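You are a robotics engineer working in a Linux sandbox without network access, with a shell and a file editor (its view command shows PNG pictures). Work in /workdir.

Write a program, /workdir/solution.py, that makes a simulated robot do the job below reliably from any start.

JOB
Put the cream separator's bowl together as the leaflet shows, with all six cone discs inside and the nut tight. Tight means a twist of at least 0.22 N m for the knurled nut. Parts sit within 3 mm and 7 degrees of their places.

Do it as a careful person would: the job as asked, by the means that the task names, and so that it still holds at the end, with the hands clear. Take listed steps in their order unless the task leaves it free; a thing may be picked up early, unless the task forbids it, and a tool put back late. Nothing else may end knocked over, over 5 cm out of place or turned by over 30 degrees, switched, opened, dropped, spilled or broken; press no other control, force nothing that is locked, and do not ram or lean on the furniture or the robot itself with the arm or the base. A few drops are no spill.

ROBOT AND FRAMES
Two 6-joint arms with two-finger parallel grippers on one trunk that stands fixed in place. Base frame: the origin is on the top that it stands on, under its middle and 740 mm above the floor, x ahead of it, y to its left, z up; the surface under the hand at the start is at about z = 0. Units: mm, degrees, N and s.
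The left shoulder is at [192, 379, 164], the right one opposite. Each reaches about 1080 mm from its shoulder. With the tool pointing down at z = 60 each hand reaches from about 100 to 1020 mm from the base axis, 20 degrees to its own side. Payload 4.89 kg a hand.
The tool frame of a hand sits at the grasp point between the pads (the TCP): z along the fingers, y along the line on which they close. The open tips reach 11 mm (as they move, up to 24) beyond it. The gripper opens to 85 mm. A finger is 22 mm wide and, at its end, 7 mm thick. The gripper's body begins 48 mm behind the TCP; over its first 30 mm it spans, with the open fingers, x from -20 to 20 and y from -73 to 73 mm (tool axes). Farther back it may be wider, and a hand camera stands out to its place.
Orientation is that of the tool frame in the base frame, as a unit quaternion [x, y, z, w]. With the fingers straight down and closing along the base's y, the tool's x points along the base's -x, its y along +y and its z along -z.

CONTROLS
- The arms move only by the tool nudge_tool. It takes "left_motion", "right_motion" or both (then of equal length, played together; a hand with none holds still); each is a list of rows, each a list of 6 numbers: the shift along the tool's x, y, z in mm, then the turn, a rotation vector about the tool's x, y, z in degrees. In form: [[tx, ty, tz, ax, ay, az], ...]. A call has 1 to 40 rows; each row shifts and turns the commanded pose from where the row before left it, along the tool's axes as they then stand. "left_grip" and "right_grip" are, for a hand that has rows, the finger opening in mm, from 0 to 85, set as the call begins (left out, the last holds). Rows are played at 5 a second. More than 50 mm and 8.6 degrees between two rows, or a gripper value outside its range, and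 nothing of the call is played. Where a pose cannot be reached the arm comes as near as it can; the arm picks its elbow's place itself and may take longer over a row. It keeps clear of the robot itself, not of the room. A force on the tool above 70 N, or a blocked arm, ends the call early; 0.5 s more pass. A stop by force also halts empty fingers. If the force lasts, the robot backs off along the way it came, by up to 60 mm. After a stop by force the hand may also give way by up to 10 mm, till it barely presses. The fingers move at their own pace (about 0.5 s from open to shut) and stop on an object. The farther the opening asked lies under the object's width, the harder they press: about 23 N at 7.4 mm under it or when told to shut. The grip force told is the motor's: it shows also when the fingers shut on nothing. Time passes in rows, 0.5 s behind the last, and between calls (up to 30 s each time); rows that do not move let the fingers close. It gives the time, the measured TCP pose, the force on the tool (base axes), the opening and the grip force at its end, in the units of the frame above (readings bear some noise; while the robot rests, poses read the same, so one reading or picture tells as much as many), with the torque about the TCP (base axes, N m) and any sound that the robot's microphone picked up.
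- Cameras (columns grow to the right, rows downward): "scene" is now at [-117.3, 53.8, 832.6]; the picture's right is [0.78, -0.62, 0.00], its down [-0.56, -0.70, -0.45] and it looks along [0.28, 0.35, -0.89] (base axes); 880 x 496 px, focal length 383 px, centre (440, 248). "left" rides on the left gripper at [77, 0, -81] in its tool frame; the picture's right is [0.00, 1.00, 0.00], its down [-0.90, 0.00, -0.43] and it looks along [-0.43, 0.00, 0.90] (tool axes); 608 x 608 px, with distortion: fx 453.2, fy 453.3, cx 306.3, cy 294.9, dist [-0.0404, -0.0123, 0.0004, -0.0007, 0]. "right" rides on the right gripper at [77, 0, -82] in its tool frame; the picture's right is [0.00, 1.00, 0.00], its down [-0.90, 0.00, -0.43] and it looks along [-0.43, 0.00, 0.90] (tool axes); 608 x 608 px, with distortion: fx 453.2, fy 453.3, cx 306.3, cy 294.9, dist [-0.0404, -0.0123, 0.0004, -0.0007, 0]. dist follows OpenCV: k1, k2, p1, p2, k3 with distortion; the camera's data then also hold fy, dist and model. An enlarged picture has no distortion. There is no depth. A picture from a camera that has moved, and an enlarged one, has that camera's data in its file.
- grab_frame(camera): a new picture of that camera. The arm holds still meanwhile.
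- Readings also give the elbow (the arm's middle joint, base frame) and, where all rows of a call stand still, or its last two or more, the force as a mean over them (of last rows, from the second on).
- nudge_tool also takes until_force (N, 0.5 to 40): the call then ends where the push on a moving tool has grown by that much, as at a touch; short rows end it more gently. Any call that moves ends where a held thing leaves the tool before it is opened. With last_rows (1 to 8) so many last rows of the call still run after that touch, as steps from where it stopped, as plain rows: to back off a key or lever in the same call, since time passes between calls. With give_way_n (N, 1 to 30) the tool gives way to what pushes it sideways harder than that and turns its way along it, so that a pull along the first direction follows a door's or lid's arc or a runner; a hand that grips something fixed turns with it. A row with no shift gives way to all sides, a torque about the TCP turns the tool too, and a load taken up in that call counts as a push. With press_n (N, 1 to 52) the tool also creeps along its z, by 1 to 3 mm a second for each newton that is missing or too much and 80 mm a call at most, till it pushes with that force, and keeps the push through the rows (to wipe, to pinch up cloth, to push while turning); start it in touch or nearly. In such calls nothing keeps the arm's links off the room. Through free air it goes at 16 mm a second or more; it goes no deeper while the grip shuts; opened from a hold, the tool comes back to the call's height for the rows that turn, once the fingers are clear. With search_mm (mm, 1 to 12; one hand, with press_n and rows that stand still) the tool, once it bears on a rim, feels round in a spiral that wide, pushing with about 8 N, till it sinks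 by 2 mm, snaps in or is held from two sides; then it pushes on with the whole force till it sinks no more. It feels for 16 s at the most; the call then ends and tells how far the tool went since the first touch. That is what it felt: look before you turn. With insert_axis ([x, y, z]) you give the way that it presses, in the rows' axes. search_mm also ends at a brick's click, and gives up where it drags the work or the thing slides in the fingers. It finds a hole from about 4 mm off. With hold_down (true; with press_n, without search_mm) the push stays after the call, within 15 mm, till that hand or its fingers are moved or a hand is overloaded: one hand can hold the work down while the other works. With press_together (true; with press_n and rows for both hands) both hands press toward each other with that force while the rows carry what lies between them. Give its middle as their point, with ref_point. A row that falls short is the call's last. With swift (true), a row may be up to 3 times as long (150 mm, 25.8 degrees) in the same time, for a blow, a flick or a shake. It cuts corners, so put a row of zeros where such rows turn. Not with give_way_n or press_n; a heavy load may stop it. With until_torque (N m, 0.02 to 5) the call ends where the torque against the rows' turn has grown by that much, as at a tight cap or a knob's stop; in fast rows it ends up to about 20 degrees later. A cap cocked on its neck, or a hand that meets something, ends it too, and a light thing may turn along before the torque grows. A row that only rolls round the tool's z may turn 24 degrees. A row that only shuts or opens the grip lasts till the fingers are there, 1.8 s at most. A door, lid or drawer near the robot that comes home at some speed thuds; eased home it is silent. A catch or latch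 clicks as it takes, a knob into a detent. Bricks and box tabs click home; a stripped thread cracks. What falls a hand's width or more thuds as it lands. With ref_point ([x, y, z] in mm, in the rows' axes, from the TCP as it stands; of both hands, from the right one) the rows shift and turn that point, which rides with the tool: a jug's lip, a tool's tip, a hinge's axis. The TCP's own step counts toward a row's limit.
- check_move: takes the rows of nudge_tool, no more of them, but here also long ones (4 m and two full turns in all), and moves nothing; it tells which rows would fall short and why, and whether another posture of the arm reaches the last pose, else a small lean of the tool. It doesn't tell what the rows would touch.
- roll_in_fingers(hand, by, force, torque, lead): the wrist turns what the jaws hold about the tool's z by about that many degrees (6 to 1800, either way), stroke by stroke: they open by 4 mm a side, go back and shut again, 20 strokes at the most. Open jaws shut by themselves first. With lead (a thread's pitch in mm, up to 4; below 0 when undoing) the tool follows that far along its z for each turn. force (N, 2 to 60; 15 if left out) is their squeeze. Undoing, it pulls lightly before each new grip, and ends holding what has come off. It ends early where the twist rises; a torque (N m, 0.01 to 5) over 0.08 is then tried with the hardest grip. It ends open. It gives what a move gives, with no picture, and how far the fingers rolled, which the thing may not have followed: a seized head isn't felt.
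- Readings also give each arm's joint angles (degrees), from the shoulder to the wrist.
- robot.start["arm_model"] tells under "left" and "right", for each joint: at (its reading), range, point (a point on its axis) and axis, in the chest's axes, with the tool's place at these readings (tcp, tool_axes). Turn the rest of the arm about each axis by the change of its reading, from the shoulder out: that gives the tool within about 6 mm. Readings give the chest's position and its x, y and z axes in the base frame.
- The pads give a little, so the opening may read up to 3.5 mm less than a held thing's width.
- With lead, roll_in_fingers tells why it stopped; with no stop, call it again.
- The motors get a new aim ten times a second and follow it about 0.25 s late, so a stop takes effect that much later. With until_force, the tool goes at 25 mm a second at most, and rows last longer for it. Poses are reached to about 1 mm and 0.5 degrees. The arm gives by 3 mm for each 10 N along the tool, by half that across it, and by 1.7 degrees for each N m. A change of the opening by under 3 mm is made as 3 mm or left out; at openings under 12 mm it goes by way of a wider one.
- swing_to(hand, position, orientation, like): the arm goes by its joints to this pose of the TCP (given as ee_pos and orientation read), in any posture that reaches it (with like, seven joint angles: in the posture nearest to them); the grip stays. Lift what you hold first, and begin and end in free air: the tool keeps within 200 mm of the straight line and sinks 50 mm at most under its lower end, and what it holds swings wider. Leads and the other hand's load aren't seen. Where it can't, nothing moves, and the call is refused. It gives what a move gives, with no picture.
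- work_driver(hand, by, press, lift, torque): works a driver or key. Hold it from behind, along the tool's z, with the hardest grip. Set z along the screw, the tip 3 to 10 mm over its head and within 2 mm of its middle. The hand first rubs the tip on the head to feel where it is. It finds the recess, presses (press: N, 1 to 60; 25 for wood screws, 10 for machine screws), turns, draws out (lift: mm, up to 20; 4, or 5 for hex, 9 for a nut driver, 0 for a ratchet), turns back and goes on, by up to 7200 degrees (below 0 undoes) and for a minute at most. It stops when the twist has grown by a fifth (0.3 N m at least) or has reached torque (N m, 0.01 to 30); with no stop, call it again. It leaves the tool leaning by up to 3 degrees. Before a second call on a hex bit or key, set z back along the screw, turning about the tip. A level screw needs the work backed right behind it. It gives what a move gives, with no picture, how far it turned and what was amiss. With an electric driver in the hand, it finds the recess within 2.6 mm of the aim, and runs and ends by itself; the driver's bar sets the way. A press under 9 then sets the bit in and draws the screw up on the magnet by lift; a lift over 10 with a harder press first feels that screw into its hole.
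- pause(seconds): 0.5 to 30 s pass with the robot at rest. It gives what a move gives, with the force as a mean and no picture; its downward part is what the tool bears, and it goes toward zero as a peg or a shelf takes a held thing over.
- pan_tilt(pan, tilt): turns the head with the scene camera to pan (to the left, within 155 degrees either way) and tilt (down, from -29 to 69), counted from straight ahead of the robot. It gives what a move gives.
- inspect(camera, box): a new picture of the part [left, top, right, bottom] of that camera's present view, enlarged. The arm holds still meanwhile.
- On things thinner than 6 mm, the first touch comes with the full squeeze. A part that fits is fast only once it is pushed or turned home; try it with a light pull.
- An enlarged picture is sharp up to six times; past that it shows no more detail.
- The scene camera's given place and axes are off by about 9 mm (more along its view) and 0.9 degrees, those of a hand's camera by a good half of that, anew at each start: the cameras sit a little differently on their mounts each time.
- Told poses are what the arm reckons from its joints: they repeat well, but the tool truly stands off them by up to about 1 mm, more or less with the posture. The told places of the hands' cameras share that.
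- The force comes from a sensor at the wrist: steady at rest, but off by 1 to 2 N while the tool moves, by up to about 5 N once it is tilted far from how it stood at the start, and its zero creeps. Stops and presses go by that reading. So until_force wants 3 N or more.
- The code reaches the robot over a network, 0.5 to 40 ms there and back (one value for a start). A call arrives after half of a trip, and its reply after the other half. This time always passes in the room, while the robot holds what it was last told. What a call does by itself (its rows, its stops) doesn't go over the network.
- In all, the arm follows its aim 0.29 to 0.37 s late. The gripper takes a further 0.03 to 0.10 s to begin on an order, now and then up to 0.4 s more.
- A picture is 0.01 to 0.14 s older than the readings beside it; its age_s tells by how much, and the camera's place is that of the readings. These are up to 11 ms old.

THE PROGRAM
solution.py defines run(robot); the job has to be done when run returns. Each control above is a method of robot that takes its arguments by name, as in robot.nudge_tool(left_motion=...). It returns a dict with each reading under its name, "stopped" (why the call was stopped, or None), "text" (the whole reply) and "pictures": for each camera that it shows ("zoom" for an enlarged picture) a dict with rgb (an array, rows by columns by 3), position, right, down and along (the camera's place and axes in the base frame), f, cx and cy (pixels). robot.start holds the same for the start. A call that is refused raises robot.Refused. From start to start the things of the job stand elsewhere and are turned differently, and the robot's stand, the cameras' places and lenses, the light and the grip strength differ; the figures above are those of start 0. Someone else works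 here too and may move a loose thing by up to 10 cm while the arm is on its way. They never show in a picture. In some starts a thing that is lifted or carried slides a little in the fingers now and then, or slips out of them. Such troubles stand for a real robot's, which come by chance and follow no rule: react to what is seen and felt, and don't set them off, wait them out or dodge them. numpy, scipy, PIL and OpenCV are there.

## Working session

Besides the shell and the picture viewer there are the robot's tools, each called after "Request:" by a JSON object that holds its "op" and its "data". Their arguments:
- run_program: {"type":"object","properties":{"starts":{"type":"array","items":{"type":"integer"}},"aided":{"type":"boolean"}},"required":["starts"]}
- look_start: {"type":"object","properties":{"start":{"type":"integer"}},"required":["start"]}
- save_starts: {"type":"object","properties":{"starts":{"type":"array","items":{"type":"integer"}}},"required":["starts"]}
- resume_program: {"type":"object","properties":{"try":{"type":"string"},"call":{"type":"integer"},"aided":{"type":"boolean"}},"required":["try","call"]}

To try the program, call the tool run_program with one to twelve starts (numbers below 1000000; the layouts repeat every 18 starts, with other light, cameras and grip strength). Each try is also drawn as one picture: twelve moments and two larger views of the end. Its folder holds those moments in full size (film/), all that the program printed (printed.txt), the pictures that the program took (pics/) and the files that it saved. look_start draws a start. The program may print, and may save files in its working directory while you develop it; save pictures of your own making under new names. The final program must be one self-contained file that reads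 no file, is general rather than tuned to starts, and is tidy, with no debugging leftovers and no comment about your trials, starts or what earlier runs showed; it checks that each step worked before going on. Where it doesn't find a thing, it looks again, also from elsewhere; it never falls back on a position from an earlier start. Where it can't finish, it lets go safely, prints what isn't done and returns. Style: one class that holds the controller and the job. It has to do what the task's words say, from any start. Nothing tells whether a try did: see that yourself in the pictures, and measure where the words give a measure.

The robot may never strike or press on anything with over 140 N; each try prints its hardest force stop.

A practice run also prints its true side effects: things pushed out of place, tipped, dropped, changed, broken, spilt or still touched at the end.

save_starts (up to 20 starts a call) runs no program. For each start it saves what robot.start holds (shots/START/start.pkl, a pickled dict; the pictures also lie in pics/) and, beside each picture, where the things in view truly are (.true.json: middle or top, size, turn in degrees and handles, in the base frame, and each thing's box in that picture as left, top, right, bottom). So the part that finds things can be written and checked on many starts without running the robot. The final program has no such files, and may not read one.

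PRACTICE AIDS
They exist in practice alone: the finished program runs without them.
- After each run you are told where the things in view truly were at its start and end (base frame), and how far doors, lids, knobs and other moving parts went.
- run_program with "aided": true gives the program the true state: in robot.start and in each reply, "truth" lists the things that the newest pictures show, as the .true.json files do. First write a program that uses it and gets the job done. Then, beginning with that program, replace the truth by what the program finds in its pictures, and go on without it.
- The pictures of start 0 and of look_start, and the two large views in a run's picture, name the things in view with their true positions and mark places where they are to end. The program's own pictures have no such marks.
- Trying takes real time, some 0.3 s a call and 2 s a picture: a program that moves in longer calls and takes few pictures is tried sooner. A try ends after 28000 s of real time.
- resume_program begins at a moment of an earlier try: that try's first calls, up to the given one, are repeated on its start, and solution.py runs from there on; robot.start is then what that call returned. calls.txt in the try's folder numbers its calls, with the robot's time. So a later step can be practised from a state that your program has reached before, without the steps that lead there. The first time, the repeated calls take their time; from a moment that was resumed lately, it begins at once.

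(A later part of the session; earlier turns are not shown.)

```bash
cd /workdir; free -m; for s in 222 223 228; do echo == $s; ls runs/028_start$s; cat runs/028_start$s/printed.txt | tail -5; tail -5 runs/028_start$s/log.txt | cut -c1-250; tail -2 runs/028_start$s/calls.txt | cut -c1-200; done; cat /sys/fs/cgroup/memory.max /sys/fs/cgroup/memory.events 2>/dev/null; dmesg 2>/dev/null | tail
```

```text
               total        used        free      shared  buff/cache   available
Mem:            3984         341        3667          13         198        3643
Swap:              0           0           0
== 222
calls.txt
film
film.png
log.txt
pics
printed.txt
solution.py
  #9 pan_tilt {'pan': -20, 'tilt': 52} None
  #10 pic6 (1) scene [20, 224, 286, 374]
NOTE seal(251,110,14)0.88 hood(187,5,0)0.87 cone(489,514,27)0.81 base(315,236,0)0.80 cone(544,446,27)0.79 cone(350,376,27)0.78 cone(419,307,27)0.78 cone(489,376,27)0.77 cone(429,453,12)0.72 missing ['disc carrier', 'top disc', 'nut']
  #11 t22.0 (7) l rows28  [370.7, 498.5, 366.2] [-39. -27. 108.  80.  90. 108.] F [0.4, 0.8, -0.2] Tz 0.01 w 85.2 0.0  
  #12 pic7 (1) left 
11 22.0 s nudge_tool
12 22.0 s inspect
== 223
calls.txt
film
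film.png
log.txt
pics
printed.txt
solution.py
NOTE top(124,177,0)0.95 seal(256,128,14)0.89 nut(30,97,0)0.85 hood(142,18,0)0.84 base(293,261,-0)0.76 missing ['disc carrier', 'cone disc']
  #8 pic5 (3) scene [307, 285, 573, 435]
NOTE top(124,177,0)0.95 seal(256,128,14)0.89 hood(142,18,0)0.86 nut(30,97,0)0.85 base(293,261,-0)0.76 missing ['disc carrier', 'cone disc']
  #9 pan_tilt {'pan': 60, 'tilt': 52} None
  #10 pic6 (1) scene [368, 224, 634, 374]
9 16.1 s pan_tilt
10 16.2 s inspect
== 228
calls.txt
film
film.png
log.txt
pics
printed.txt
solution.py
  #10 pan_tilt {'pan': 20, 'tilt': 63} None
  #11 pic6 (1) scene [225, 265, 491, 415]
NOTE top(349,156,0)0.94 hood(169,-26,0)0.91 seal(248,102,14)0.90 cone(413,292,27)0.81 base(292,264,0)0.81 cone(481,491,27)0.81 cone(423,434,12)0.80 cone(346,360,27)0.79 cone(548,424,27)0.77 disc(152,238,0)0.75 cone(491,365,12)0.73 missing ['nut']
  #12 pan_tilt {'pan': -20, 'tilt': 52} None
  #13 pic7 (1) scene [205, 183, 471, 333]
12 22.1 s pan_tilt
13 22.2 s inspect
```

```bash
cd /workdir; grep -v "^      fit" runs/028_start233/log.txt | cut -c1-260 | sed -n '38,150p'
```

```text
  #25 pic12 (1) right 
LOCATE top disc [103.7 139.1   0. ] lean 0.0 yaw 0.0 | err [ 2.7  2.1 -0.5] tilt 0 
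  #26 t67.7 (4) r rows13  [53.9, 110.8, 259.5] [  76.    4.   99.  103.   90. -134.] F [0.5, 0.6, 0.0] Tz -0.01 w 25.5 0.0  
  #27 pic13 (1) right 
LOCATE top disc [ 99.6 140.    0. ] lean 0.0 yaw 0.0 | err [-1.4  3.  -0.5] tilt 0 
  #28 t70.0 (2) r rows4  [104.0, 139.0, 170.1] [  72.   12.  103.  116.   90. -138.] F [0.0, 0.0, 0.1] Tz 0.01 w 25.5 0.1  
  #29 pic14 (1) right 
LOCATE top disc [ 98.9 139.1   0. ] lean 0.0 yaw 0.0 | err [-2.1  2.1 -0.5] tilt 0 
  #30 t79.4 (7) r rows40  [129.8, 94.9, 170.5] [ 67.   7. 109. 116.  90. 102.] F [-0.2, 0.6, 0.1] Tz 0.01 w 25.5 0.0  
  #31 t81.0 (2) r rows5  [132.3, 90.3, 170.9] [ 67.   6. 110. 116.  90. 127.] F [-0.4, -0.1, -0.1] Tz 0.0 w 25.5 0.0  
  #32 pic15 (1) right 
LOCATE top disc [ 98.4 136.1   0. ] lean 0.0 yaw -0.0 | err [-2.6 -0.9 -0.5] tilt 0 
  #33 t83.4 (2) r rows5  [103.8, 139.6, 259.9] [ 72.   8.  94. 102.  90. 132.] F [-0.3, -0.2, -0.1] Tz 0.0 w 25.5 0.1  
  #34 pic16 (1) right 
LOCATE top disc [ 98.7 134.8   0. ] lean 0.0 yaw -0.0 | err [-2.3 -2.2 -0.5] tilt 0 
   solve err 0.30 [101.1 137.1   0. ]
   solve err 0.28 [101.1 137.1   0. ]
MOUNT [ 2.2 -0.2  3.8] [0.21, 0.14, 0.18]
  #35 t91.3 (6) r rows25  [160.4, 287.8, 172.8] [ 71.  32.  74. 106.  90.   1.] F [-0.1, -0.7, 0.3] Tz 0.02 w 25.5 0.2  
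  #36 pic17 (1) right 
LOCATE base [157.2 283.3   0. ] lean 0.0 yaw 0.0 | err [ 0.2  0.3 -0.5] tilt 0 
  #37 t93.7 (2) r rows4  [156.5, 283.7, 150.4] [ 71.  32.  77. 109.  90.   1.] F [-0.2, -0.5, 0.6] Tz 0.01 w 25.5 0.1  
  #38 t97.5 (3) r rows2 {'until_force': 5} [156.9, 283.5, 73.5] [ 71.  37.  82. 119.  90.   1.] F [0.3, 0.2, 0.6] Tz 0.01 w 25.5 0.1  
  #39 t98.7 (2) r rows2  [157.0, 283.5, 73.5] [ 71.  37.  82. 119.  90.   1.] F [0.4, 0.9, 0.4] Tz 0.06 w 11.5 34.8  
  #40 t100.7 (3) r rows7  [157.6, 282.4, 199.1] [ 71.  30.  73. 104.  90.   1.] F [0.1, 0.3, -6.5] Tz 0.0 w 11.5 34.6  
  #41 t107.3 (8) r rows21  [79.0, -159.6, 198.9] [ 55. -38. 136.  98.  90. -55.] F [0.5, 0.2, -6.0] Tz 0.0 w 11.5 34.7  
  #42 pic18 (1) right 
LOAD moved [-0.4  0.1  1.7] [ 0.6 -0.1 -0. ] base [  78.6 -160.   127.1] lean 0.6 yaw 39.7 | err [ 0.1 -0.3  1.6] tilt 0 
  #43 t109.0 (2) r rows2  [78.8, -159.4, 198.1] [ 55. -38. 137.  98.  90. -55.] F [0.1, 0.8, -6.3] Tz 0.01 w 11.5 34.4  
  #44 t115.0 (8) r rows3 {'until_force': 5} [79.3, -159.7, 73.0] [ 55. -27. 152. 125.  90. -55.] F [0.3, -0.6, -5.3] Tz 0.02 w 11.5 34.8 row 3 (right hand): TOUCH 
  #45 t116.2 (1) r rows2  [79.6, -159.4, 73.1] [ 55. -27. 152. 125.  90. -55.] F [0.6, -0.2, 0.6] Tz 0.02 w 24.1 0.1  
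  #46 t117.6 (1) r rows4  [79.5, -159.2, 190.0] [ 55. -38. 138. 100.  90. -55.] F [0.8, 0.1, -0.3] Tz -0.01 w 24.1 0.1  
TAKE right sealing ring [211.2  82.2  14. ]
  #47 t124.2 (6) r rows29  [218.4, 211.3, 149.4] [65. 55. 38. 48. 93. -3.] F [1.2, 0.1, 1.0] Tz -0.09 w 21.3 0.0  
  #48 pic19 (1) right 
LOCATE sealing ring [212.5  84.8  14. ] lean 0.0 yaw 0.0 | err [ 0.5 -0.2 -0.5] tilt 0 
  #49 t126.8 (2) r rows6  [180.2, 106.9, 75.3] [64. 40. 76. 71. 94. -4.] F [0.5, 0.5, 1.2] Tz -0.01 w 21.3 0.2  
  #50 t129.2 (2) r rows1 {'until_force': 5} [179.9, 106.8, 39.0] [64. 43. 77. 75. 94. -4.] F [0.7, -0.4, 2.6] Tz -0.05 w 21.3 0.1 row 1 (right hand): TOUCH 
  #51 t130.4 (2) r rows2  [180.0, 107.0, 39.2] [65. 43. 77. 75. 94. -4.] F [0.8, 0.3, 2.0] Tz -0.05 w 6.4 33.8  
  #52 t132.4 (3) r rows7  [180.3, 107.4, 149.1] [65. 36. 70. 62. 94. -4.] F [0.5, 0.2, 0.8] Tz -0.04 w 6.4 33.2  
  #53 t135.5 (5) r rows11  [143.0, 279.7, 150.6] [61. 44. 60. 72. 56. 41.] F [0.7, -0.3, 1.4] Tz 0.0 w 6.4 34.6  
  #54 pic20 (1) right 
LOAD moved [1.4 5.6 1.2] [ 0.1  0.  -0.1] sealing ring [145.6 242.  126.6] lean 0.0 yaw -60.1 | err [0.6 0.  1.1] tilt 0 
  #55 t136.7 (1) r rows2  [137.7, 278.2, 149.4] [61. 43. 61. 73. 56. 41.] F [0.3, -0.1, 1.5] Tz 0.04 w 6.4 34.0  
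  #56 t142.6 (8) r rows3 {'until_force': 5} [137.1, 277.6, 25.1] [61. 50. 68. 86. 56. 41.] F [0.5, -0.2, 3.7] Tz 0.01 w 6.4 33.8 row 3 (right hand): TOUCH 
  #57 t143.8 (1) r rows2  [137.1, 277.5, 25.1] [61. 50. 68. 86. 56. 41.] F [0.5, -0.1, 3.0] Tz 0.04 w 14.0 0.0  
  #58 t145.5 (1) r rows5  [137.4, 277.5, 190.2] [61. 42. 58. 68. 56. 41.] F [0.5, 0.0, 1.2] Tz 0.04 w 14.0 0.0  
TAKE right sealing ring [139.7 239.9   0. ]
  #59 t148.4 (2) r rows7  [266.5, 301.3, 150.0] [54. 57. 36. 57. 60. 35.] F [-0.2, 0.3, 1.5] Tz 0.09 w 22.1 0.2  
  #60 pic21 (1) right 
LOCATE sealing ring [139.6 239.8   0. ] lean 0.0 yaw -0.0 | err [-0.4 -0.2 -0.5] tilt 0 
  #61 t150.9 (2) r rows7  [142.8, 278.6, 63.3] [61. 48. 66. 82. 57. 41.] F [0.3, -0.1, 1.5] Tz 0.04 w 22.1 0.2  
  #62 t153.0 (2) r rows1 {'until_force': 5} [143.3, 278.6, 24.9] [61. 51. 67. 86. 57. 41.] F [-0.5, -0.5, 3.7] Tz 0.07 w 22.1 0.1  
  #63 t154.3 (2) r rows2  [143.4, 278.7, 25.1] [61. 51. 67. 86. 57. 41.] F [0.0, 0.0, 2.2] Tz 0.01 w 6.4 33.9  
  #64 t156.3 (3) r rows7  [143.3, 279.2, 151.3] [61. 44. 60. 72. 57. 41.] F [0.3, 0.2, 1.7] Tz 0.06 w 6.4 33.8  
  #65 t157.8 (2) r rows3  [164.3, 298.7, 150.6] [60. 48. 53. 68. 57. 41.] F [0.2, -0.8, 1.8] Tz -0.03 w 6.4 33.5  
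  #66 pic22 (1) right 
LOAD moved [0.6 0.2 1.3] [-0.3 -0.2 -0. ] sealing ring [161.1 260.  126.8] lean 0.4 yaw 0.0 | err [0.1 0.  1.3] tilt 0 
  #67 t159.0 (2) r rows2  [163.3, 299.0, 149.4] [60. 48. 53. 68. 57. 41.] F [-0.1, -0.5, 1.9] Tz 0.0 w 6.4 34.0  
  #68 t164.9 (8) r rows3 {'until_force': 5} [163.4, 298.7, 25.2] [60. 54. 61. 82. 57. 40.] F [0.3, -0.6, 2.4] Tz -0.02 w 6.4 34.2 row 3 (right hand): TOUCH 
  #69 t166.1 (1) r rows2  [163.4, 298.7, 25.2] [60. 54. 61. 82. 57. 40.] F [0.7, -0.1, 2.1] Tz 0.03 w 14.0 0.1  
  #70 t167.8 (1) r rows5  [162.5, 298.5, 190.0] [60. 47. 49. 63. 57. 40.] F [0.5, -0.6, 1.2] Tz -0.03 w 14.0 0.1  
TAKE right sealing ring [160.  260.1   0. ]
  #71 t170.1 (2) r rows4  [295.4, 298.2, 150.3] [51. 53. 43. 64. 57. 41.] F [-0.3, -0.1, 1.5] Tz 0.04 w 22.1 0.1  
  #72 pic23 (1) right 
LOCATE sealing ring [159.4 260.4   0. ] lean 0.0 yaw 0.0 | err [-0.6  0.4 -0.5] tilt 0 
  #73 t172.6 (2) r rows7  [168.4, 297.5, 62.7] [59. 48. 67. 88. 53. 49.] F [0.2, 0.2, 1.5] Tz 0.07 w 22.1 0.0  
  #74 t174.8 (2) r rows1 {'until_force': 5} [169.1, 298.4, 25.2] [59. 51. 68. 92. 53. 49.] F [-0.4, -0.4, 2.2] Tz 0.04 w 22.1 0.1  
  #75 t176.0 (2) r rows2  [169.3, 298.4, 25.4] [59. 51. 68. 92. 53. 49.] F [0.2, -1.0, 3.2] Tz 0.0 w 7.3 34.4  
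  #76 t178.0 (3) r rows7  [169.5, 298.7, 150.8] [59. 44. 62. 78. 53. 49.] F [0.2, -0.2, 0.6] Tz 0.02 w 7.3 34.3  
  #77 t179.5 (2) r rows2  [170.6, 298.0, 151.6] [59. 44. 62. 78. 53. 49.] F [-0.2, -0.2, 0.6] Tz 0.02 w 7.3 34.6  
  #78 pic24 (1) right 
LOAD moved [-2.  -0.1  2.5] [-1.5 -0.2  0. ] sealing ring [158.7 259.9 128.7] lean 1.5 yaw 0.0 | err [ 0.7 -0.1  1.2] tilt 1 
  #79 t181.5 (3) r rows6  [158.3, 299.3, 149.0] [62. 52. 45. 60. 61. 32.] F [0.6, 0.3, 1.0] Tz 0.05 w 7.3 34.9  
  #80 t187.4 (8) r rows3 {'until_force': 5} [158.1, 299.5, 25.2] [62. 57. 53. 74. 61. 32.] F [0.5, -0.8, 3.2] Tz -0.03 w 6.7 34.9 row 3 (right hand): TOUCH 
  #81 t188.6 (1) r rows2  [158.2, 299.6, 25.4] [62. 58. 53. 74. 61. 31.] F [0.7, -0.5, 2.2] Tz 0.0 w 14.0 0.2  
  #82 t190.2 (1) r rows5  [158.1, 299.4, 189.9] [62. 52. 39. 55. 61. 31.] F [-0.1, -0.3, 1.0] Tz 0.01 w 14.0 0.0  
TROUBLE neither hand can get the sealing ring onto the spindle | truth [('separator', [79.0, -160.0, 52.0], 0), ('cone disc', [310.0, 346.0, 36.0], 0), ('cone disc', [378.0, 414.0, 36.0], 0), ('cone disc', [445.0, 482.0, 36.0], 0), ('cone disc', [378.0, 279.0,
  #83 t191.3 (1) r rows2  [158.1, 299.4, 189.9] [62. 52. 39. 54. 61. 31.] F [-0.3, 0.0, 1.0] Tz 0.04 w 14.0 0.1  
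STEP 1 sealing ring call 83
TAKE right sealing ring [159.5 260.1   0. ]
  #84 t194.0 (2) r rows6  [294.2, 297.8, 150.9] [51. 53. 44. 64. 57. 42.] F [-0.3, -0.4, 1.4] Tz 0.0 w 22.1 0.1  
  #85 pic25 (1) right 
LOCATE sealing ring [158.8 259.9   0. ] lean 0.0 yaw -0.0 | err [-0.2 -0.1 -0.5] tilt 0 
  #86 t196.5 (2) r rows7  [168.9, 298.0, 62.7] [59. 48. 67. 88. 53. 49.] F [0.0, -0.1, 1.4] Tz 0.03 w 22.1 0.1  
  #87 t198.7 (2) r rows1 {'until_force': 5} [169.0, 298.1, 25.0] [59. 50. 69. 92. 53. 49.] F [-0.5, 0.0, 2.1] Tz 0.04 w 22.1 0.1  
  #88 t199.9 (2) r rows2  [169.1, 298.2, 25.2] [59. 50. 69. 92. 53. 49.] F [0.0, 0.2, 2.1] Tz 0.04 w 6.4 33.8  
  #89 t202.1 (3) r rows7  [168.5, 297.9, 150.9] [59. 43. 62. 78. 53. 49.] F [-0.3, -0.1, 1.0] Tz 0.03 w 0.0 27.8 row 7 (right hand): the held thing left the tool 
TROUBLE the sealing ring slipped out of the fingers | truth [('separator', [79.0, -160.0, 52.0], 0), ('cone disc', [310.0, 346.0, 36.0], 0), ('cone disc', [378.0, 414.0, 36.0], 0), ('cone disc', [445.0, 482.0, 36.0], 0), ('cone disc', [378.0, 279.0, 36.0], 0),
  #90 t203.6 (1) r rows2  [168.5, 297.9, 150.8] [59. 43. 62. 78. 53. 49.] F [-0.4, -0.5, 0.9] Tz 0.0 w 12.0 0.1  
  #91 t204.6 (1) r rows2  [168.5, 297.5, 190.4] [59. 42. 59. 73. 53. 49.] F [-0.2, -0.5, 0.7] Tz 0.0 w 12.0 0.1  
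STEP 1 sealing ring call 91
  #92 pan_tilt {'pan': 20, 'tilt': 63} None
  #93 pic26 (1) scene [266, 204, 532, 354]
NOTE top(101,137,0)2.00 base(80,-160,0)2.00 nut(-25,105,0)1.00 hood(132,-62,0)1.00 cone(311,347,27)1.00 disc(249,217,0)1.00 seal(136,266,14)0.97 cone(444,485,27)0.88 cone(377,416,27)0.87 cone(513,418,27)0.87 cone(379,281,27)0.86 cone(446,349,27)0.84 missing []
TAKE right sealing ring [136.4 265.8  14. ]
  #94 t211.1 (3) r rows4  [264.2, 281.7, 149.8] [51. 43. 63. 80. 52. 52.] F [-0.3, 0.0, 1.6] Tz 0.04 w 22.1 0.2  
  #95 pic27 (1) right 
LOCATE sealing ring [162.  268.3   0. ] lean 0.0 yaw -0.0 | err [ 0.  -0.7 -0.5] tilt 0 
  #96 t213.8 (2) r rows7  [296.1, 306.0, 149.8] [52. 54. 41. 64. 56. 42.] F [-0.7, 0.0, 1.1] Tz 0.04 w 22.1 0.1  
  #97 pic28 (1) right 
LOCATE sealing ring [161.6 268.3   0. ] lean 0.0 yaw -0.0 | err [-0.4 -0.7 -0.5] tilt 0 
  #98 t216.2 (2) r rows7  [171.6, 306.2, 62.9] [59. 49. 65. 87. 53. 49.] F [0.0, -0.1, 0.6] Tz 0.05 w 22.1 0.0  
  #99 t218.4 (2) r rows1 {'until_force': 5} [171.9, 306.2, 25.1] [59. 52. 66. 91. 53. 49.] F [-0.3, 0.3, 1.2] Tz 0.09 w 22.1 0.1  
  #100 t219.8 (1) r rows2  [172.0, 306.2, 25.3] [59. 52. 66. 91. 53. 49.] F [-0.1, 0.1, 1.3] Tz 0.07 w 6.4 33.3  
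  #101 t221.8 (2) r rows7  [171.7, 306.5, 151.3] [59. 45. 60. 77. 53. 49.] F [-0.3, 0.1, 1.1] Tz 0.05 w 6.4 34.2  
PLAN right False [[59, 45, 60, 77, 53, 49], [63, 37, 60, 97, 90, -16], [84, 34, 87, 127, 135, -99]] 0.1s
PLAN left True [[64, -12, 30, 18, 90, 0], [144, -30, 90, 60, 90, 0]] 0.0s
  #102 t227.5 (6) l rows23  [-202.4, 394.6, 485.1] [144. -30.  90.  60.  90.   0.] F [-0.1, -0.5, -0.5] Tz -0.01 w 85.1 0.0  
  #103 t234.9 (10) r rows34  [169.7, 262.2, 151.3] [ 84.  34.  87. 127. 135. -98.] F [0.0, -0.4, -2.2] Tz -0.02 w 6.4 34.1  
  #104 pic29 (1) right 
LOAD moved [0.7 0.3 1. ] [-0.  -0.1 -0. ] sealing ring [179.6 299.7 126.9] lean 0.1 yaw 179.8 | err [-0.4  0.7  1.4] tilt 0 
  #105 t236.5 (2) r rows2  [170.5, 262.6, 150.3] [ 84.  34.  87. 127. 135. -98.] F [-0.4, -0.4, -2.4] Tz -0.02 w 6.4 33.9  
```

View /workdir/runs/028_start233/film.png

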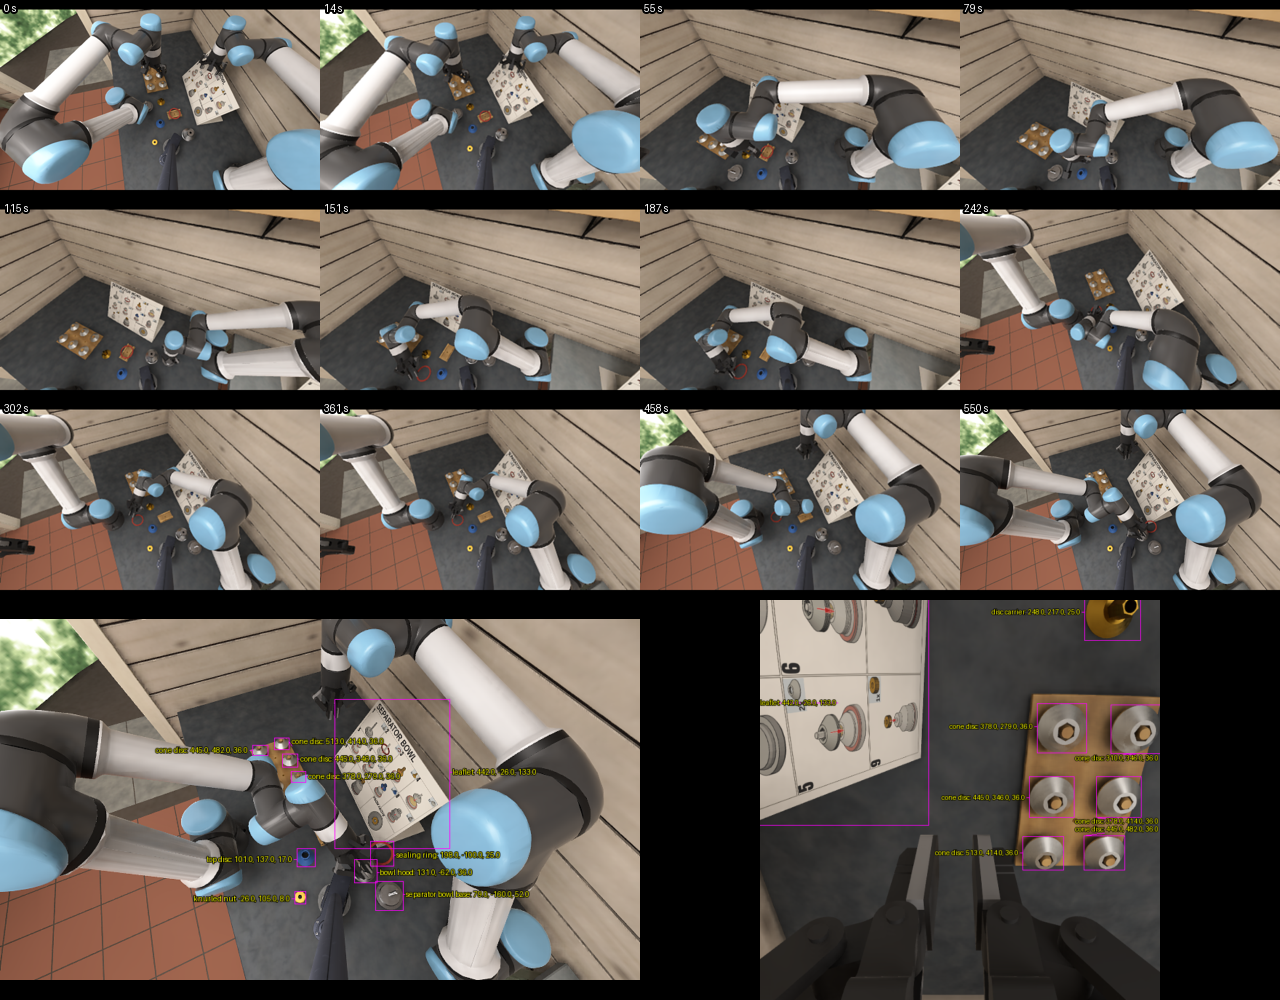

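```bash
cd /workdir && show(){ grep -v "^      fit" runs/028_start$1/log.txt | cut -c1-230 | grep -B$3 -A$4 "^TROUBLE.*$2" ; echo ------; }; show 217 "stuck" 11 0; show 217 "made out" 6 8; show 217 "slipped" 6 12; show 219 slipped 5 10
```

```text
LOCATE disc carrier [254.9 296.9   0. ] lean 0.0 yaw 2.4 | err [-0.1  1.9 -0.5] tilt 0 dyaw -2.6
  #52 t130.8 (2) l rows5  [258.0, 298.7, 95.9] [ -11.  -31.  147.  102.   84. -159.] F [-0.2, 0.5, 0.4] Tz 0.02 w 32.9 0.1  
  #53 t133.4 (2) l rows2 {'until_force': 5} [257.9, 298.4, 46.8] [ -11.  -24.  153.  115.   84. -159.] F [-0.2, 0.2, 0.6] Tz 0.02 w 32.9 0.1  
  #54 t134.8 (2) l rows2  [257.9, 298.4, 46.8] [ -11.  -24.  153.  115.   84. -159.] F [-1.0, 0.6, 1.2] Tz 0.04 w 19.2 22.8  
  #55 t136.8 (3) l rows7  [257.7, 298.7, 173.3] [ -11.  -36.  137.   87.   84. -159.] F [0.5, 0.6, -2.3] Tz 0.0 w 19.2 22.7  
  #56 t139.1 (4) l rows8  [297.5, 176.4, 172.3] [  12.  -20.  132.  103.   77. -124.] F [-0.5, 0.7, -1.5] Tz 0.04 w 19.2 23.1  
  #57 pic23 (1) left 
LOAD moved [-0.8 -0.3  0. ] [ 0.  -0.2  0.6] disc carrier [294.2 173.7 125.5] lean 0.2 yaw 15.5 | err [-0.8  0.7 -1. ] tilt 0 dyaw 0.5
BOWL base [323.1 204.4   0. ] lean 0.0 yaw -0.0 | err [ 0.1  1.4 -0.5] tilt 0 
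  #58 t140.9 (2) l rows3  [327.2, 207.4, 172.2] [   6.  -18.  130.  102.   78. -130.] F [-0.6, -0.1, -1.4] Tz 0.0 w 19.2 22.6  
  #59 t143.4 (4) l rows3 {'until_force': 5} [327.2, 206.9, 133.1] [   6.  -15.  134.  109.   78. -130.] F [-0.3, 0.7, 0.8] Tz 0.03 w 18.7 23.4 row 2 (left hand): TOUCH 
TROUBLE the disc carrier stuck 64 mm above its place | truth [('separator', [323.0, 203.0, 52.0], 0), ('cone disc', [345.0, 382.0, 36.0], 0), ('cone disc', [413.0, 450.0, 36.0], 0), ('cone disc', [481.0, 518.0, 36.0], 0), ('cone d
------
  #117 t248.8 (2) l rows7  [413.5, 454.2, 89.0] [-33. -11. 140. 127.  83.  51.] F [-0.4, 0.7, 0.2] Tz 0.02 w 77.3 0.1  
  #118 t251.6 (2) l rows2 {'until_force': 5} [413.3, 454.1, 35.1] [-33.  -2. 144. 140.  83.  51.] F [-0.2, 0.8, 0.4] Tz 0.01 w 77.3 0.1  
  #119 t252.8 (2) l rows2  [413.4, 454.1, 35.2] [-33.  -2. 144. 140.  83.  51.] F [-0.2, 0.9, 0.7] Tz 0.01 w 60.0 23.0  
  #120 t254.8 (3) l rows7  [413.0, 453.7, 145.0] [-33. -17. 134. 115.  83.  51.] F [0.1, 0.5, -0.3] Tz 0.0 w 60.0 22.8  
  #121 t260.5 (6) l rows25  [378.2, 190.5, 145.4] [ 16. -10. 130. 120.  90.   2.] F [0.2, 0.3, -0.2] Tz 0.0 w 60.0 22.6  
  #122 pic38 (1) left 
TROUBLE the cone disc cannot be made out in the fingers | truth [('separator', [323.0, 203.0, 52.0], 0), ('cone disc', [323.0, 203.0, 43.0], 0), ('cone disc', [374.0, 191.0, 146.0], 7), ('cone disc', [481.0, 518.0, 36.0], 0), ('co
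  #123 t261.9 (2) l rows2  [378.4, 190.7, 190.7] [ 16. -13. 125. 112.  90.   2.] F [-0.1, -0.2, -1.1] Tz -0.01 w 60.0 22.7  
STEP 6 cone disc call 123
  #124 t263.1 (2) l rows3  [378.8, 190.7, 145.5] [ 16. -10. 130. 120.  90.   2.] F [-0.2, 0.2, 0.2] Tz 0.01 w 60.0 22.8  
  #125 pic39 (1) left 
LOAD moved [-0.  -2.4  9.8] [6.4 4.4 4.4] cone disc [376.8 191.5 135.8] lean 7.7 yaw -99.4 | err [ 1.6  1.  -0.8] tilt 7 dyaw 3.6
BOWL base [324. 204.   0.] lean 0.0 yaw 15.0 | err [ 1.   1.  -0.5] tilt 0 
   carrier dyaw 0.0
  #126 t266.5 (5) l rows11  [374.4, 247.1, 135.0] [  1. -16. 136. 119.  83.  42.] F [0.0, -0.3, 0.4] Tz 0.0 w 60.0 22.9  
------
  #191 pic54 (1) left 
LOCATE nut [103.7  57.7   0. ] lean 0.0 yaw -0.0 | err [ 0.7  0.7 -0.5] tilt 0 
  #192 t386.6 (1) l rows5  [103.2, 58.1, 68.2] [ 61.  -5. 140. 135.  90. -59.] F [0.2, 0.1, -0.1] Tz 0.01 w 48.7 0.1  
  #193 t388.8 (2) l rows1 {'until_force': 5} [103.2, 57.8, 27.1] [ 62.   2. 143. 145.  90. -58.] F [-0.2, 0.8, -0.4] Tz 0.0 w 48.7 0.0  
  #194 t390.7 (2) l rows2  [103.3, 57.7, 27.5] [ 62.   2. 143. 145.  90. -58.] F [0.0, 0.2, -0.1] Tz 0.0 w 34.1 22.5  
  #195 t392.2 (2) l rows7  [103.4, 57.8, 86.8] [ 62.  -8. 138. 131.  90. -58.] F [-0.5, 0.6, -0.8] Tz -0.01 w 0.0 18.6 row 5 (left hand): the held thing left the tool 
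TROUBLE the nut slipped out of the fingers | truth [('separator', [323.0, 203.0, 52.0], 0), ('cone disc', [323.0, 204.0, 43.0], 0), ('cone disc', [323.0, 203.0, 47.0], 0), ('cone disc', [323.0, 203.0, 55.0], 0), ('cone disc', [323
  #196 t393.4 (1) l rows2  [103.4, 57.7, 86.9] [ 62.  -8. 138. 131.  90. -58.] F [-0.1, 0.3, -0.9] Tz -0.01 w 12.0 0.2  
  #197 t394.8 (1) l rows4  [103.0, 57.6, 189.8] [ 62. -17. 128. 110.  90. -58.] F [0.2, -0.1, -0.7] Tz -0.01 w 12.0 0.1  
STEP 11 nut call 197
  #198 pic55 (1) scene [327, 265, 593, 415]
NOTE base(324,204,0)2.00 nut(97,55,0)0.84 missing []
TAKE left nut [97.2 54.8  0. ]
  #199 t397.2 (2) l rows3  [96.6, 54.4, 149.6] [ 63. -14. 132. 118.  90. -57.] F [0.1, 0.3, -0.2] Tz 0.01 w 48.0 0.1  
  #200 pic56 (1) left 
LOCATE nut [103.2  57.6   0. ] lean 0.0 yaw 0.1 | err [ 0.2  0.6 -0.5] tilt 0 
  #201 t399.2 (2) l rows5  [103.1, 57.7, 67.6] [ 62.  -5. 140. 135.  90. -58.] F [0.3, 0.0, 0.4] Tz 0.01 w 48.0 0.1  
  #202 t401.5 (2) l rows1 {'until_force': 5} [103.5, 57.9, 27.1] [ 62.   2. 143. 145.  90. -58.] F [0.1, 0.4, -1.1] Tz 0.0 w 48.0 0.1  
  #203 t403.3 (2) l rows2  [103.3, 58.1, 27.0] [ 62.   2. 143. 145.  90. -58.] F [0.2, 0.3, -1.0] Tz 0.0 w 34.1 22.4  
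------
  #196 t399.4 (1) l rows5  [82.3, 104.0, 68.1] [ 61. -14. 146. 133.  90. -29.] F [-0.4, 0.1, 0.3] Tz 0.0 w 48.3 0.1  
  #197 t401.6 (2) l rows1 {'until_force': 5} [82.1, 103.7, 26.7] [ 61.  -6. 150. 144.  90. -29.] F [0.1, 0.7, 0.5] Tz 0.01 w 48.3 0.1  
  #198 t402.9 (2) l rows2  [81.9, 103.7, 26.7] [ 61.  -6. 150. 144.  90. -29.] F [0.3, 0.6, 0.6] Tz 0.01 w 33.2 37.2  
  #199 t404.9 (3) l rows7  [81.8, 103.3, 152.6] [ 61. -24. 138. 114.  90. -29.] F [0.1, 0.1, -1.3] Tz -0.03 w 33.2 36.6  
  #200 t408.2 (5) l rows34  [144.0, 131.4, 153.2] [ 47. -27. 139. 112.  90.  46.] F [-0.2, 0.4, 0.2] Tz -0.01 w 0.0 29.6 row 15 (left hand): the held thing left the tool ['heard: thud']
TROUBLE the nut slipped out of the fingers | truth [('separator', [238.0, 136.0, 52.0], 0), ('cone disc', [238.0, 137.0, 35.0], 0), ('cone disc', [238.0, 137.0, 39.0], 0), ('cone disc', [238.0, 137.0, 43.0], 0), ('cone disc', [237
  #201 t409.4 (1) l rows2  [144.1, 131.4, 153.2] [ 47. -27. 139. 112.  90.  46.] F [-0.3, 0.3, 0.4] Tz -0.01 w 12.0 0.0  
  #202 t410.4 (1) l rows2  [144.1, 131.5, 190.2] [ 47. -30. 134. 105.  90.  46.] F [0.0, 0.0, -0.7] Tz -0.02 w 12.0 0.1  
STEP 11 nut call 202
  #203 pic57 (1) scene [307, 244, 573, 394]
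NOTE base(238,136,0)2.00 nut(122,136,0)0.85 missing []
TAKE left nut [121.8 136.3   0. ]
  #204 t412.6 (2) l rows3  [122.0, 136.3, 149.6] [ 50. -29. 141. 111.  90.  50.] F [0.6, 0.1, 0.4] Tz 0.0 w 48.1 0.1  
  #205 pic58 (1) left 
LOCATE nut [136.8 127.8   0. ] lean 0.0 yaw -0.0 | err [ 0.8 -0.2 -0.5] tilt 0 
  #206 t415.6 (2) l rows10  [137.4, 128.3, 67.9] [ 49. -17. 148. 132.  90.  89.] F [0.1, 0.3, 0.3] Tz 0.01 w 48.1 0.1  
------
```

```bash
cd /workdir && show(){ grep -v "^      fit" runs/028_start$1/log.txt | cut -c1-230 | grep -B$3 -A$4 "^TROUBLE.*$2" ; echo ------; }; show 221 "slipped" 6 8; show 232 "ring slipped" 6 6; show 232 "hood stuck" 10 12
```

```text
  #161 t310.0 (3) r rows9  [80.4, 276.0, 86.2] [ 75.  30.  97. 141.  84. -24.] F [0.9, -0.2, 1.2] Tz 0.03 w 44.3 0.1  
  #162 t312.3 (2) r rows1 {'until_force': 5} [80.7, 275.8, 45.2] [ 75.  33.  99. 146.  84. -24.] F [1.0, 0.0, 1.0] Tz 0.04 w 44.3 0.1  
  #163 t313.5 (1) r rows2  [80.7, 275.8, 45.2] [ 75.  33.  99. 146.  84. -24.] F [1.2, -0.1, 1.4] Tz 0.03 w 29.9 31.1  
  #164 t315.5 (3) r rows7  [80.7, 275.3, 171.1] [ 75.  24.  92. 130.  84. -24.] F [0.7, 0.0, 0.8] Tz 0.02 w 29.9 30.6  
PLAN right False [[75, 24, 92, 130, 84, -24], [75, 22, 89, 124, 84, -24], [57, 30, 82, 123, 101, 46]] 0.2s
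  #165 t317.8 (3) r rows15  [230.2, 266.5, 189.3] [ 66.  25.  86. 124.  92.  10.] F [0.4, 0.1, 1.0] Tz 0.01 w 0.0 25.1 row 9 (right hand): the held thing left the tool ['heard: thud']
TROUBLE the top disc slipped out of the fingers | truth [('separator', [342.0, 220.0, 52.0], 0), ('cone disc', [342.0, 220.0, 43.0], 0), ('cone disc', [342.0, 220.0, 47.0], 0), ('cone disc', [342.0, 220.0, 55.0], 0), ('cone disc',
  #166 t319.0 (1) r rows2  [230.2, 266.4, 189.4] [ 66.  25.  86. 124.  92.  10.] F [-0.1, 0.3, 0.8] Tz -0.01 w 11.9 0.0  
  #167 t320.0 (1) r rows2  [230.4, 266.4, 190.6] [ 66.  25.  86. 124.  92.  10.] F [-0.2, 0.5, 0.9] Tz -0.02 w 11.9 0.1  
STEP 9 top disc call 167
  #168 pic49 (1) scene [266, 204, 532, 354]
NOTE base(342,220,0)2.00 nut(199,-32,0)1.00 hood(111,56,0)1.00 top(201,284,-0)0.94 missing []
TAKE left top disc [200.9 283.5  -0. ]
PLAN left False [[145, -12, 30, 18, 90, 0], [40, -26, 124, 82, 109, 133], [40, -21, 136, 98, 109, 133]] 0.1s
PLAN right True [[66, 25, 86, 124, 92, 10], [67, -16, 120, 105, 90, 10], [83, -24, 120, 97, 90, 0], [109, -15, 126, 111, 90, 10], [119, -8, 112, 104, 90, 0]] 1.5s
------
  #58 pic24 (1) right 
LOCATE sealing ring [247.7 120.9  14. ] lean 0.0 yaw -0.0 | err [ 0.7  0.9 -0.5] tilt 0 
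  #59 t182.2 (2) r rows6  [264.5, 85.4, 74.7] [  60.   25.  136.  205.  104. -166.] F [1.1, 0.7, -0.4] Tz 0.09 w 21.2 0.2  
  #60 t184.4 (1) r rows1 {'until_force': 5} [264.8, 85.3, 37.6] [  60.   32.  136.  212.  104. -166.] F [0.7, 0.8, 0.3] Tz 0.06 w 21.2 0.0  
  #61 t185.7 (2) r rows2  [264.7, 85.2, 37.6] [  60.   32.  136.  212.  104. -166.] F [0.6, 1.3, 0.5] Tz 0.04 w 6.8 32.0  
  #62 t187.3 (2) r rows7  [264.8, 85.6, 119.7] [  60.   17.  135.  196.  104. -166.] F [1.4, 1.0, -0.4] Tz 0.07 w 0.0 26.0 row 6 (right hand): the held thing left the tool 
TROUBLE the sealing ring slipped out of the fingers | truth [('separator', [140.0, 180.0, 52.0], 0), ('cone disc', [345.0, 382.0, 36.0], 0), ('cone disc', [413.0, 450.0, 36.0], 0), ('cone disc', [481.0, 518.0, 36.0], 0), ('cone di
  #63 t188.6 (1) r rows2  [264.8, 85.6, 119.8] [  60.   17.  135.  196.  104. -166.] F [1.2, 1.0, -0.4] Tz 0.06 w 11.9 0.1  
  #64 t189.9 (1) r rows3  [264.8, 85.8, 190.6] [  60.    6.  132.  182.  104. -166.] F [0.6, 1.2, -0.7] Tz 0.03 w 11.9 0.0  
STEP 1 sealing ring call 64
  #65 pan_tilt {'pan': 60, 'tilt': 52} None
  #66 pic25 (1) scene [348, 305, 614, 455]
NOTE hood(181,-74,0)2.00 base(140,180,0)2.00 top(288,286,0)1.00 nut(16,279,0)1.00 cone(345,381,27)1.00 disc(151,313,0)1.00 cone(417,454,27)0.90 seal(224,128,14)0.88 cone(542,450,27)0.86 cone(472,380,27)0.86 cone(401,311,27)0.82 co
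------
  #224 t527.6 (2) l rows5  [179.9, -74.8, 122.0] [ 61.   9. 115. 124.  90.  91.] F [-0.9, -1.2, -0.9] Tz -0.02 w 54.7 0.0  
  #225 t530.0 (2) l rows1 {'until_force': 5} [180.4, -74.5, 79.8] [ 61.  13. 118. 131.  90.  91.] F [0.0, -1.0, -0.7] Tz -0.01 w 54.7 0.0  
  #226 t532.0 (2) l rows2  [180.2, -74.3, 79.8] [ 61.  13. 118. 131.  90.  91.] F [-0.6, -0.1, -0.8] Tz -0.01 w 41.0 33.1  
  #227 t534.1 (3) l rows7  [180.1, -74.2, 205.6] [ 61.   3. 108. 111.  90.  91.] F [-0.4, -0.9, -3.3] Tz -0.02 w 41.0 32.6  
  #228 t539.4 (8) l rows23  [154.5, 125.1, 206.2] [ 47. -28. 132. 103.  90. -28.] F [0.0, -1.2, -2.6] Tz -0.04 w 41.0 32.5  
  #229 pic64 (1) left 
LOAD moved [-0.4  0.2  0.1] [ 0.1 -0.   0. ] hood [154.9 125.2 126.5] lean 0.4 yaw -104.7 | err [-0.3  0.1  0.5] tilt 0 
BOWL base [140.3 182.2   0. ] lean 0.0 yaw -29.6 | err [ 0.3  2.2 -0.5] tilt 0 
  #230 t541.6 (3) l rows5  [140.3, 182.2, 206.0] [ 39. -41. 136.  95.  90. -36.] F [-0.5, -0.9, -3.1] Tz -0.02 w 41.0 32.6  
  #231 t546.2 (12) l rows3 {'until_force': 5} [140.6, 182.5, 114.0] [ 39. -36. 149. 113.  90. -36.] F [-0.8, -0.8, -3.1] Tz -0.02 w 38.9 32.9 row 3 (left hand): TOUCH 
TROUBLE the hood stuck 17 mm above its place | truth [('separator', [140.0, 180.0, 52.0], 0), ('cone disc', [139.0, 180.0, 35.0], 0), ('cone disc', [139.0, 180.0, 47.0], 0), ('cone disc', [140.0, 180.0, 43.0], 0), ('cone disc', [1
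  #232 t547.5 (3) l rows3  [140.2, 182.6, 206.1] [ 39. -41. 136.  95.  90. -36.] F [-0.6, -0.4, -3.3] Tz -0.05 w 38.9 32.9  
STEP 10 hood call 232
  #233 t550.8 (7) l rows13  [196.9, 182.7, 206.3] [ 31. -36. 135.  99.  90.  31.] F [-0.5, -0.9, -3.6] Tz -0.01 w 38.9 32.4  
  #234 pic65 (1) left 
LOAD moved [5.  3.6 1.5] [ 3.5 -4.9 -0. ] hood [203.3 183.5 128. ] lean 6.2 yaw -29.6 | err [-0.5  0.  -0.2] tilt 6 
BOWL base [140.5 178.9   0. ] lean 0.0 yaw -29.6 | err [ 0.5 -1.1 -0.5] tilt 0 
  #235 t552.6 (3) l rows3  [142.7, 179.2, 204.7] [ 35. -39. 135.  92.  86.  35.] F [-0.4, -0.8, -3.3] Tz -0.03 w 38.9 32.0  
  #236 t557.3 (10) l rows3 {'until_force': 5} [142.7, 179.5, 112.3] [ 35. -34. 147. 109.  86.  35.] F [-0.8, -0.4, -3.4] Tz -0.05 w 38.9 32.3 row 3 (left hand): TOUCH 
TROUBLE the hood stuck 17 mm above its place | truth [('separator', [140.0, 180.0, 52.0], 0), ('cone disc', [140.0, 179.0, 35.0], 0), ('cone disc', [140.0, 179.0, 47.0], 0), ('cone disc', [140.0, 179.0, 43.0], 0), ('cone disc', [1
  #237 t558.5 (3) l rows3  [142.2, 179.6, 204.9] [ 35. -39. 135.  92.  86.  35.] F [-0.4, -0.3, -3.8] Tz -0.02 w 38.9 32.3  
STEP 10 hood call 237
  #238 t562.7 (9) l rows17  [107.9, 121.9, 204.9] [ 59. -26. 130. 101.  95. -60.] F [-0.3, -0.4, -3.1] Tz -0.03 w 38.9 32.5  
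  #239 pic66 (1) left 
LOAD moved [0. 0. 0.] [ 0.1 -0.   0. ] hood [108.9 123.4 126.4] lean 0.3 yaw -149.5 | err [-0.2 -0.4 -0.6] tilt 0 
BOWL base [139.4 179.    0. ] lean 0.0 yaw -29.6 | err [-0.6 -1.  -0.5] tilt 0 
  #240 t564.9 (4) l rows5  [138.5, 176.2, 204.4] [ 47. -35. 134.  97.  96. -72.] F [-1.2, -1.2, -2.4] Tz -0.05 w 38.9 32.9  
  #241 t569.9 (16) l rows3 {'until_force': 5} [139.0, 177.0, 97.1] [ 46. -28. 148. 118.  96. -73.] F [-0.5, -0.2, 1.8] Tz -0.02 w 38.9 32.4  
  #242 t571.2 (5) l rows2  [138.9, 177.2, 95.9] [ 46. -28. 148. 118.  96. -73.] F [-1.2, -0.8, 0.7] Tz -0.03 w 53.6 0.1  
  #243 t572.6 (1) l rows4  [138.7, 177.2, 189.8] [ 46. -35. 136.  99.  96. -73.] F [-0.8, -0.5, -1.3] Tz -0.05 w 53.6 0.1  
  #244 t575.3 (2) l rows10  [138.5, 178.5, 189.6] [ 40. -39. 138.  98.  90. -20.] F [-0.7, -0.8, -0.7] Tz -0.01 w 53.6 0.1  
  #245 pic67 (1) left 
------
```

```bash
cd /workdir && grep -n "" runs/028_start217/log.txt | cut -c1-200 | grep -B12 "#117 "; grep -h -A3 "^MOUNT\|solve err" runs/028_start217/log.txt | grep "MOUNT\|solve"; echo; for s in 217 219 220 221 224 225 230 232 233; do echo $s $(grep -h "^MOUNT\|solve err" runs/028_start$s/log.txt | awk 'NR%3!=1' | tr -s ' ' | tr '\n' ' '); done; grep -h "^LOCATE" runs/028_*/log.txt | grep -v "lean 0.0" | cut -c1-150
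```

```text
272:      fit cone disc [324.3 204.5  34.1] lean 0.0 sup 0.76 like 0.80
273:      fit cone disc [323.9 204.5  34.4] lean 0.3 sup 0.89 like 0.80
274:      fit cone disc [323.9 204.5  34.4] lean 0.2 sup 0.89 like 0.80
275:SEAT True want 33.6 cone disc [324.3 204.5  34.1] lean 0.0 yaw 16.5 | err [1.3 1.5 0.6] tilt 0 dyaw 1.5
276:ONBOWL [('separator', 0.0, 0), ('cone disc', 34.0, 0), ('cone disc', 26.0, 0), ('cone disc', 30.0, 0), ('disc carr', 24.0, 0), ('sealing r', 14.0, 0)]
277:STEP 6 cone disc call 114
278:TAKE left cone disc [412.7 450.6  27. ]
279:  #115 t246.1 (3) l rows11  [413.3, 450.6, 149.7] [-27. -16. 134. 117.  90.  63.] F [-0.3, -0.1, -0.2] Tz 0.0 w 77.3 0.1  
280:  #116 pic37 (1) left 
281:      fit cone disc [413.8 451.8  15.8] lean 7.7 sup 0.38 like 0.70
282:      fit cone disc [413.4 454.1  12. ] lean 0.0 sup 0.29 like 0.51
283:LOCATE cone disc [413.8 451.8  15.8] lean 7.7 yaw -5.6 | err [  0.5   3.1 -10.7] tilt 0 dyaw -1.6
284:  #117 t248.8 (2) l rows7  [413.5, 454.2, 89.0] [-33. -11. 140. 127.  83.  51.] F [-0.4, 0.7, 0.2] Tz 0.02 w 77.3 0.1  
   solve err 0.23 [324.  204.2   0. ]
   solve err 0.21 [324.  204.2   0. ]
MOUNT [2.  2.  3.2] [-0.18, 0.21, 0.2]

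217 solve err 0.21 [324. 204.2 0. ] MOUNT [2. 2. 3.2] [-0.18, 0.21, 0.2]
219 solve err 0.19 [237.9 136.8 -0. ] MOUNT [-2.1 -0.3 -2.8] [0.08, -0.26, 0.12] solve err 0.32 [ 179.5 -138. -0. ] MOUNT [ 3.8 1.4 -4.6] [-0.31, -0.14, 0.13]
220 solve err 0.24 [352.5 156.5 0. ] MOUNT [3.9 6.1 6.7] [0.21, 0.01, 0.35] solve err 0.19 [ 81. 112.2 0. ] MOUNT [-1.2 2.3 15.3] [0.2, 0.09, -0.18]
221 solve err 0.12 [341.9 219.9 -0. ] MOUNT [-5.2 1. -0. ] [0.25, 0.01, 0.06] solve err 0.16 [342.2 220. 0. ] MOUNT [-1. -0.9 5.8] [-0.37, -0.58, -0.23]
224 solve err 0.21 [118.3 226.7 0. ] MOUNT [-4.3 2. 10. ] [-0.12, -0.22, 0.16] solve err 0.22 [119.3 120.2 0. ] MOUNT [-5.6 -1.2 12.8] [-0.37, -0.01, -0.34]
225 solve err 0.09 [340.5 196.5 -0. ] MOUNT [-4.8 -3.1 -2.7] [-0.2, 0.27, -0.17] solve err 0.41 [340.7 196.1 0. ] MOUNT [-4.5 -5.8 0.9] [-0.08, -0.02, -0.19]
230 solve err 0.18 [315.5 231.6 0. ] MOUNT [-3.6 0.6 1.7] [0.36, 0.19, -0.36] solve err 0.17 [229.8 -43.7 0. ] MOUNT [1.3 1.9 1.5] [-0.47, 0.54, 0.12]
232 solve err 0.19 [180.8 -73.9 0. ] MOUNT [ 6.4 -3.1 18.2] [-0.28, -0.39, -0.0] solve err 0.24 [180.7 -74.3 0. ] MOUNT [ 6.4 -3.6 7.5] [-0.14, 0.02, -0.3]
233 solve err 0.28 [101.1 137.1 0. ] MOUNT [ 2.2 -0.2 3.8] [0.21, 0.14, 0.18] solve err 0.41 [101.2 137.4 -0. ] MOUNT [ 1. 1.7 -1.1] [0.46, 0.09, 0.86]
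LOCATE cone disc [344.5 383.9  14.5] lean 7.8 yaw -17.2 | err [ -0.1   3.1 -12. ] tilt 0 dyaw -2.2
LOCATE cone disc [413.8 451.8  15.8] lean 7.7 yaw -5.6 | err [  0.5   3.1 -10.7] tilt 0 dyaw -1.6
```

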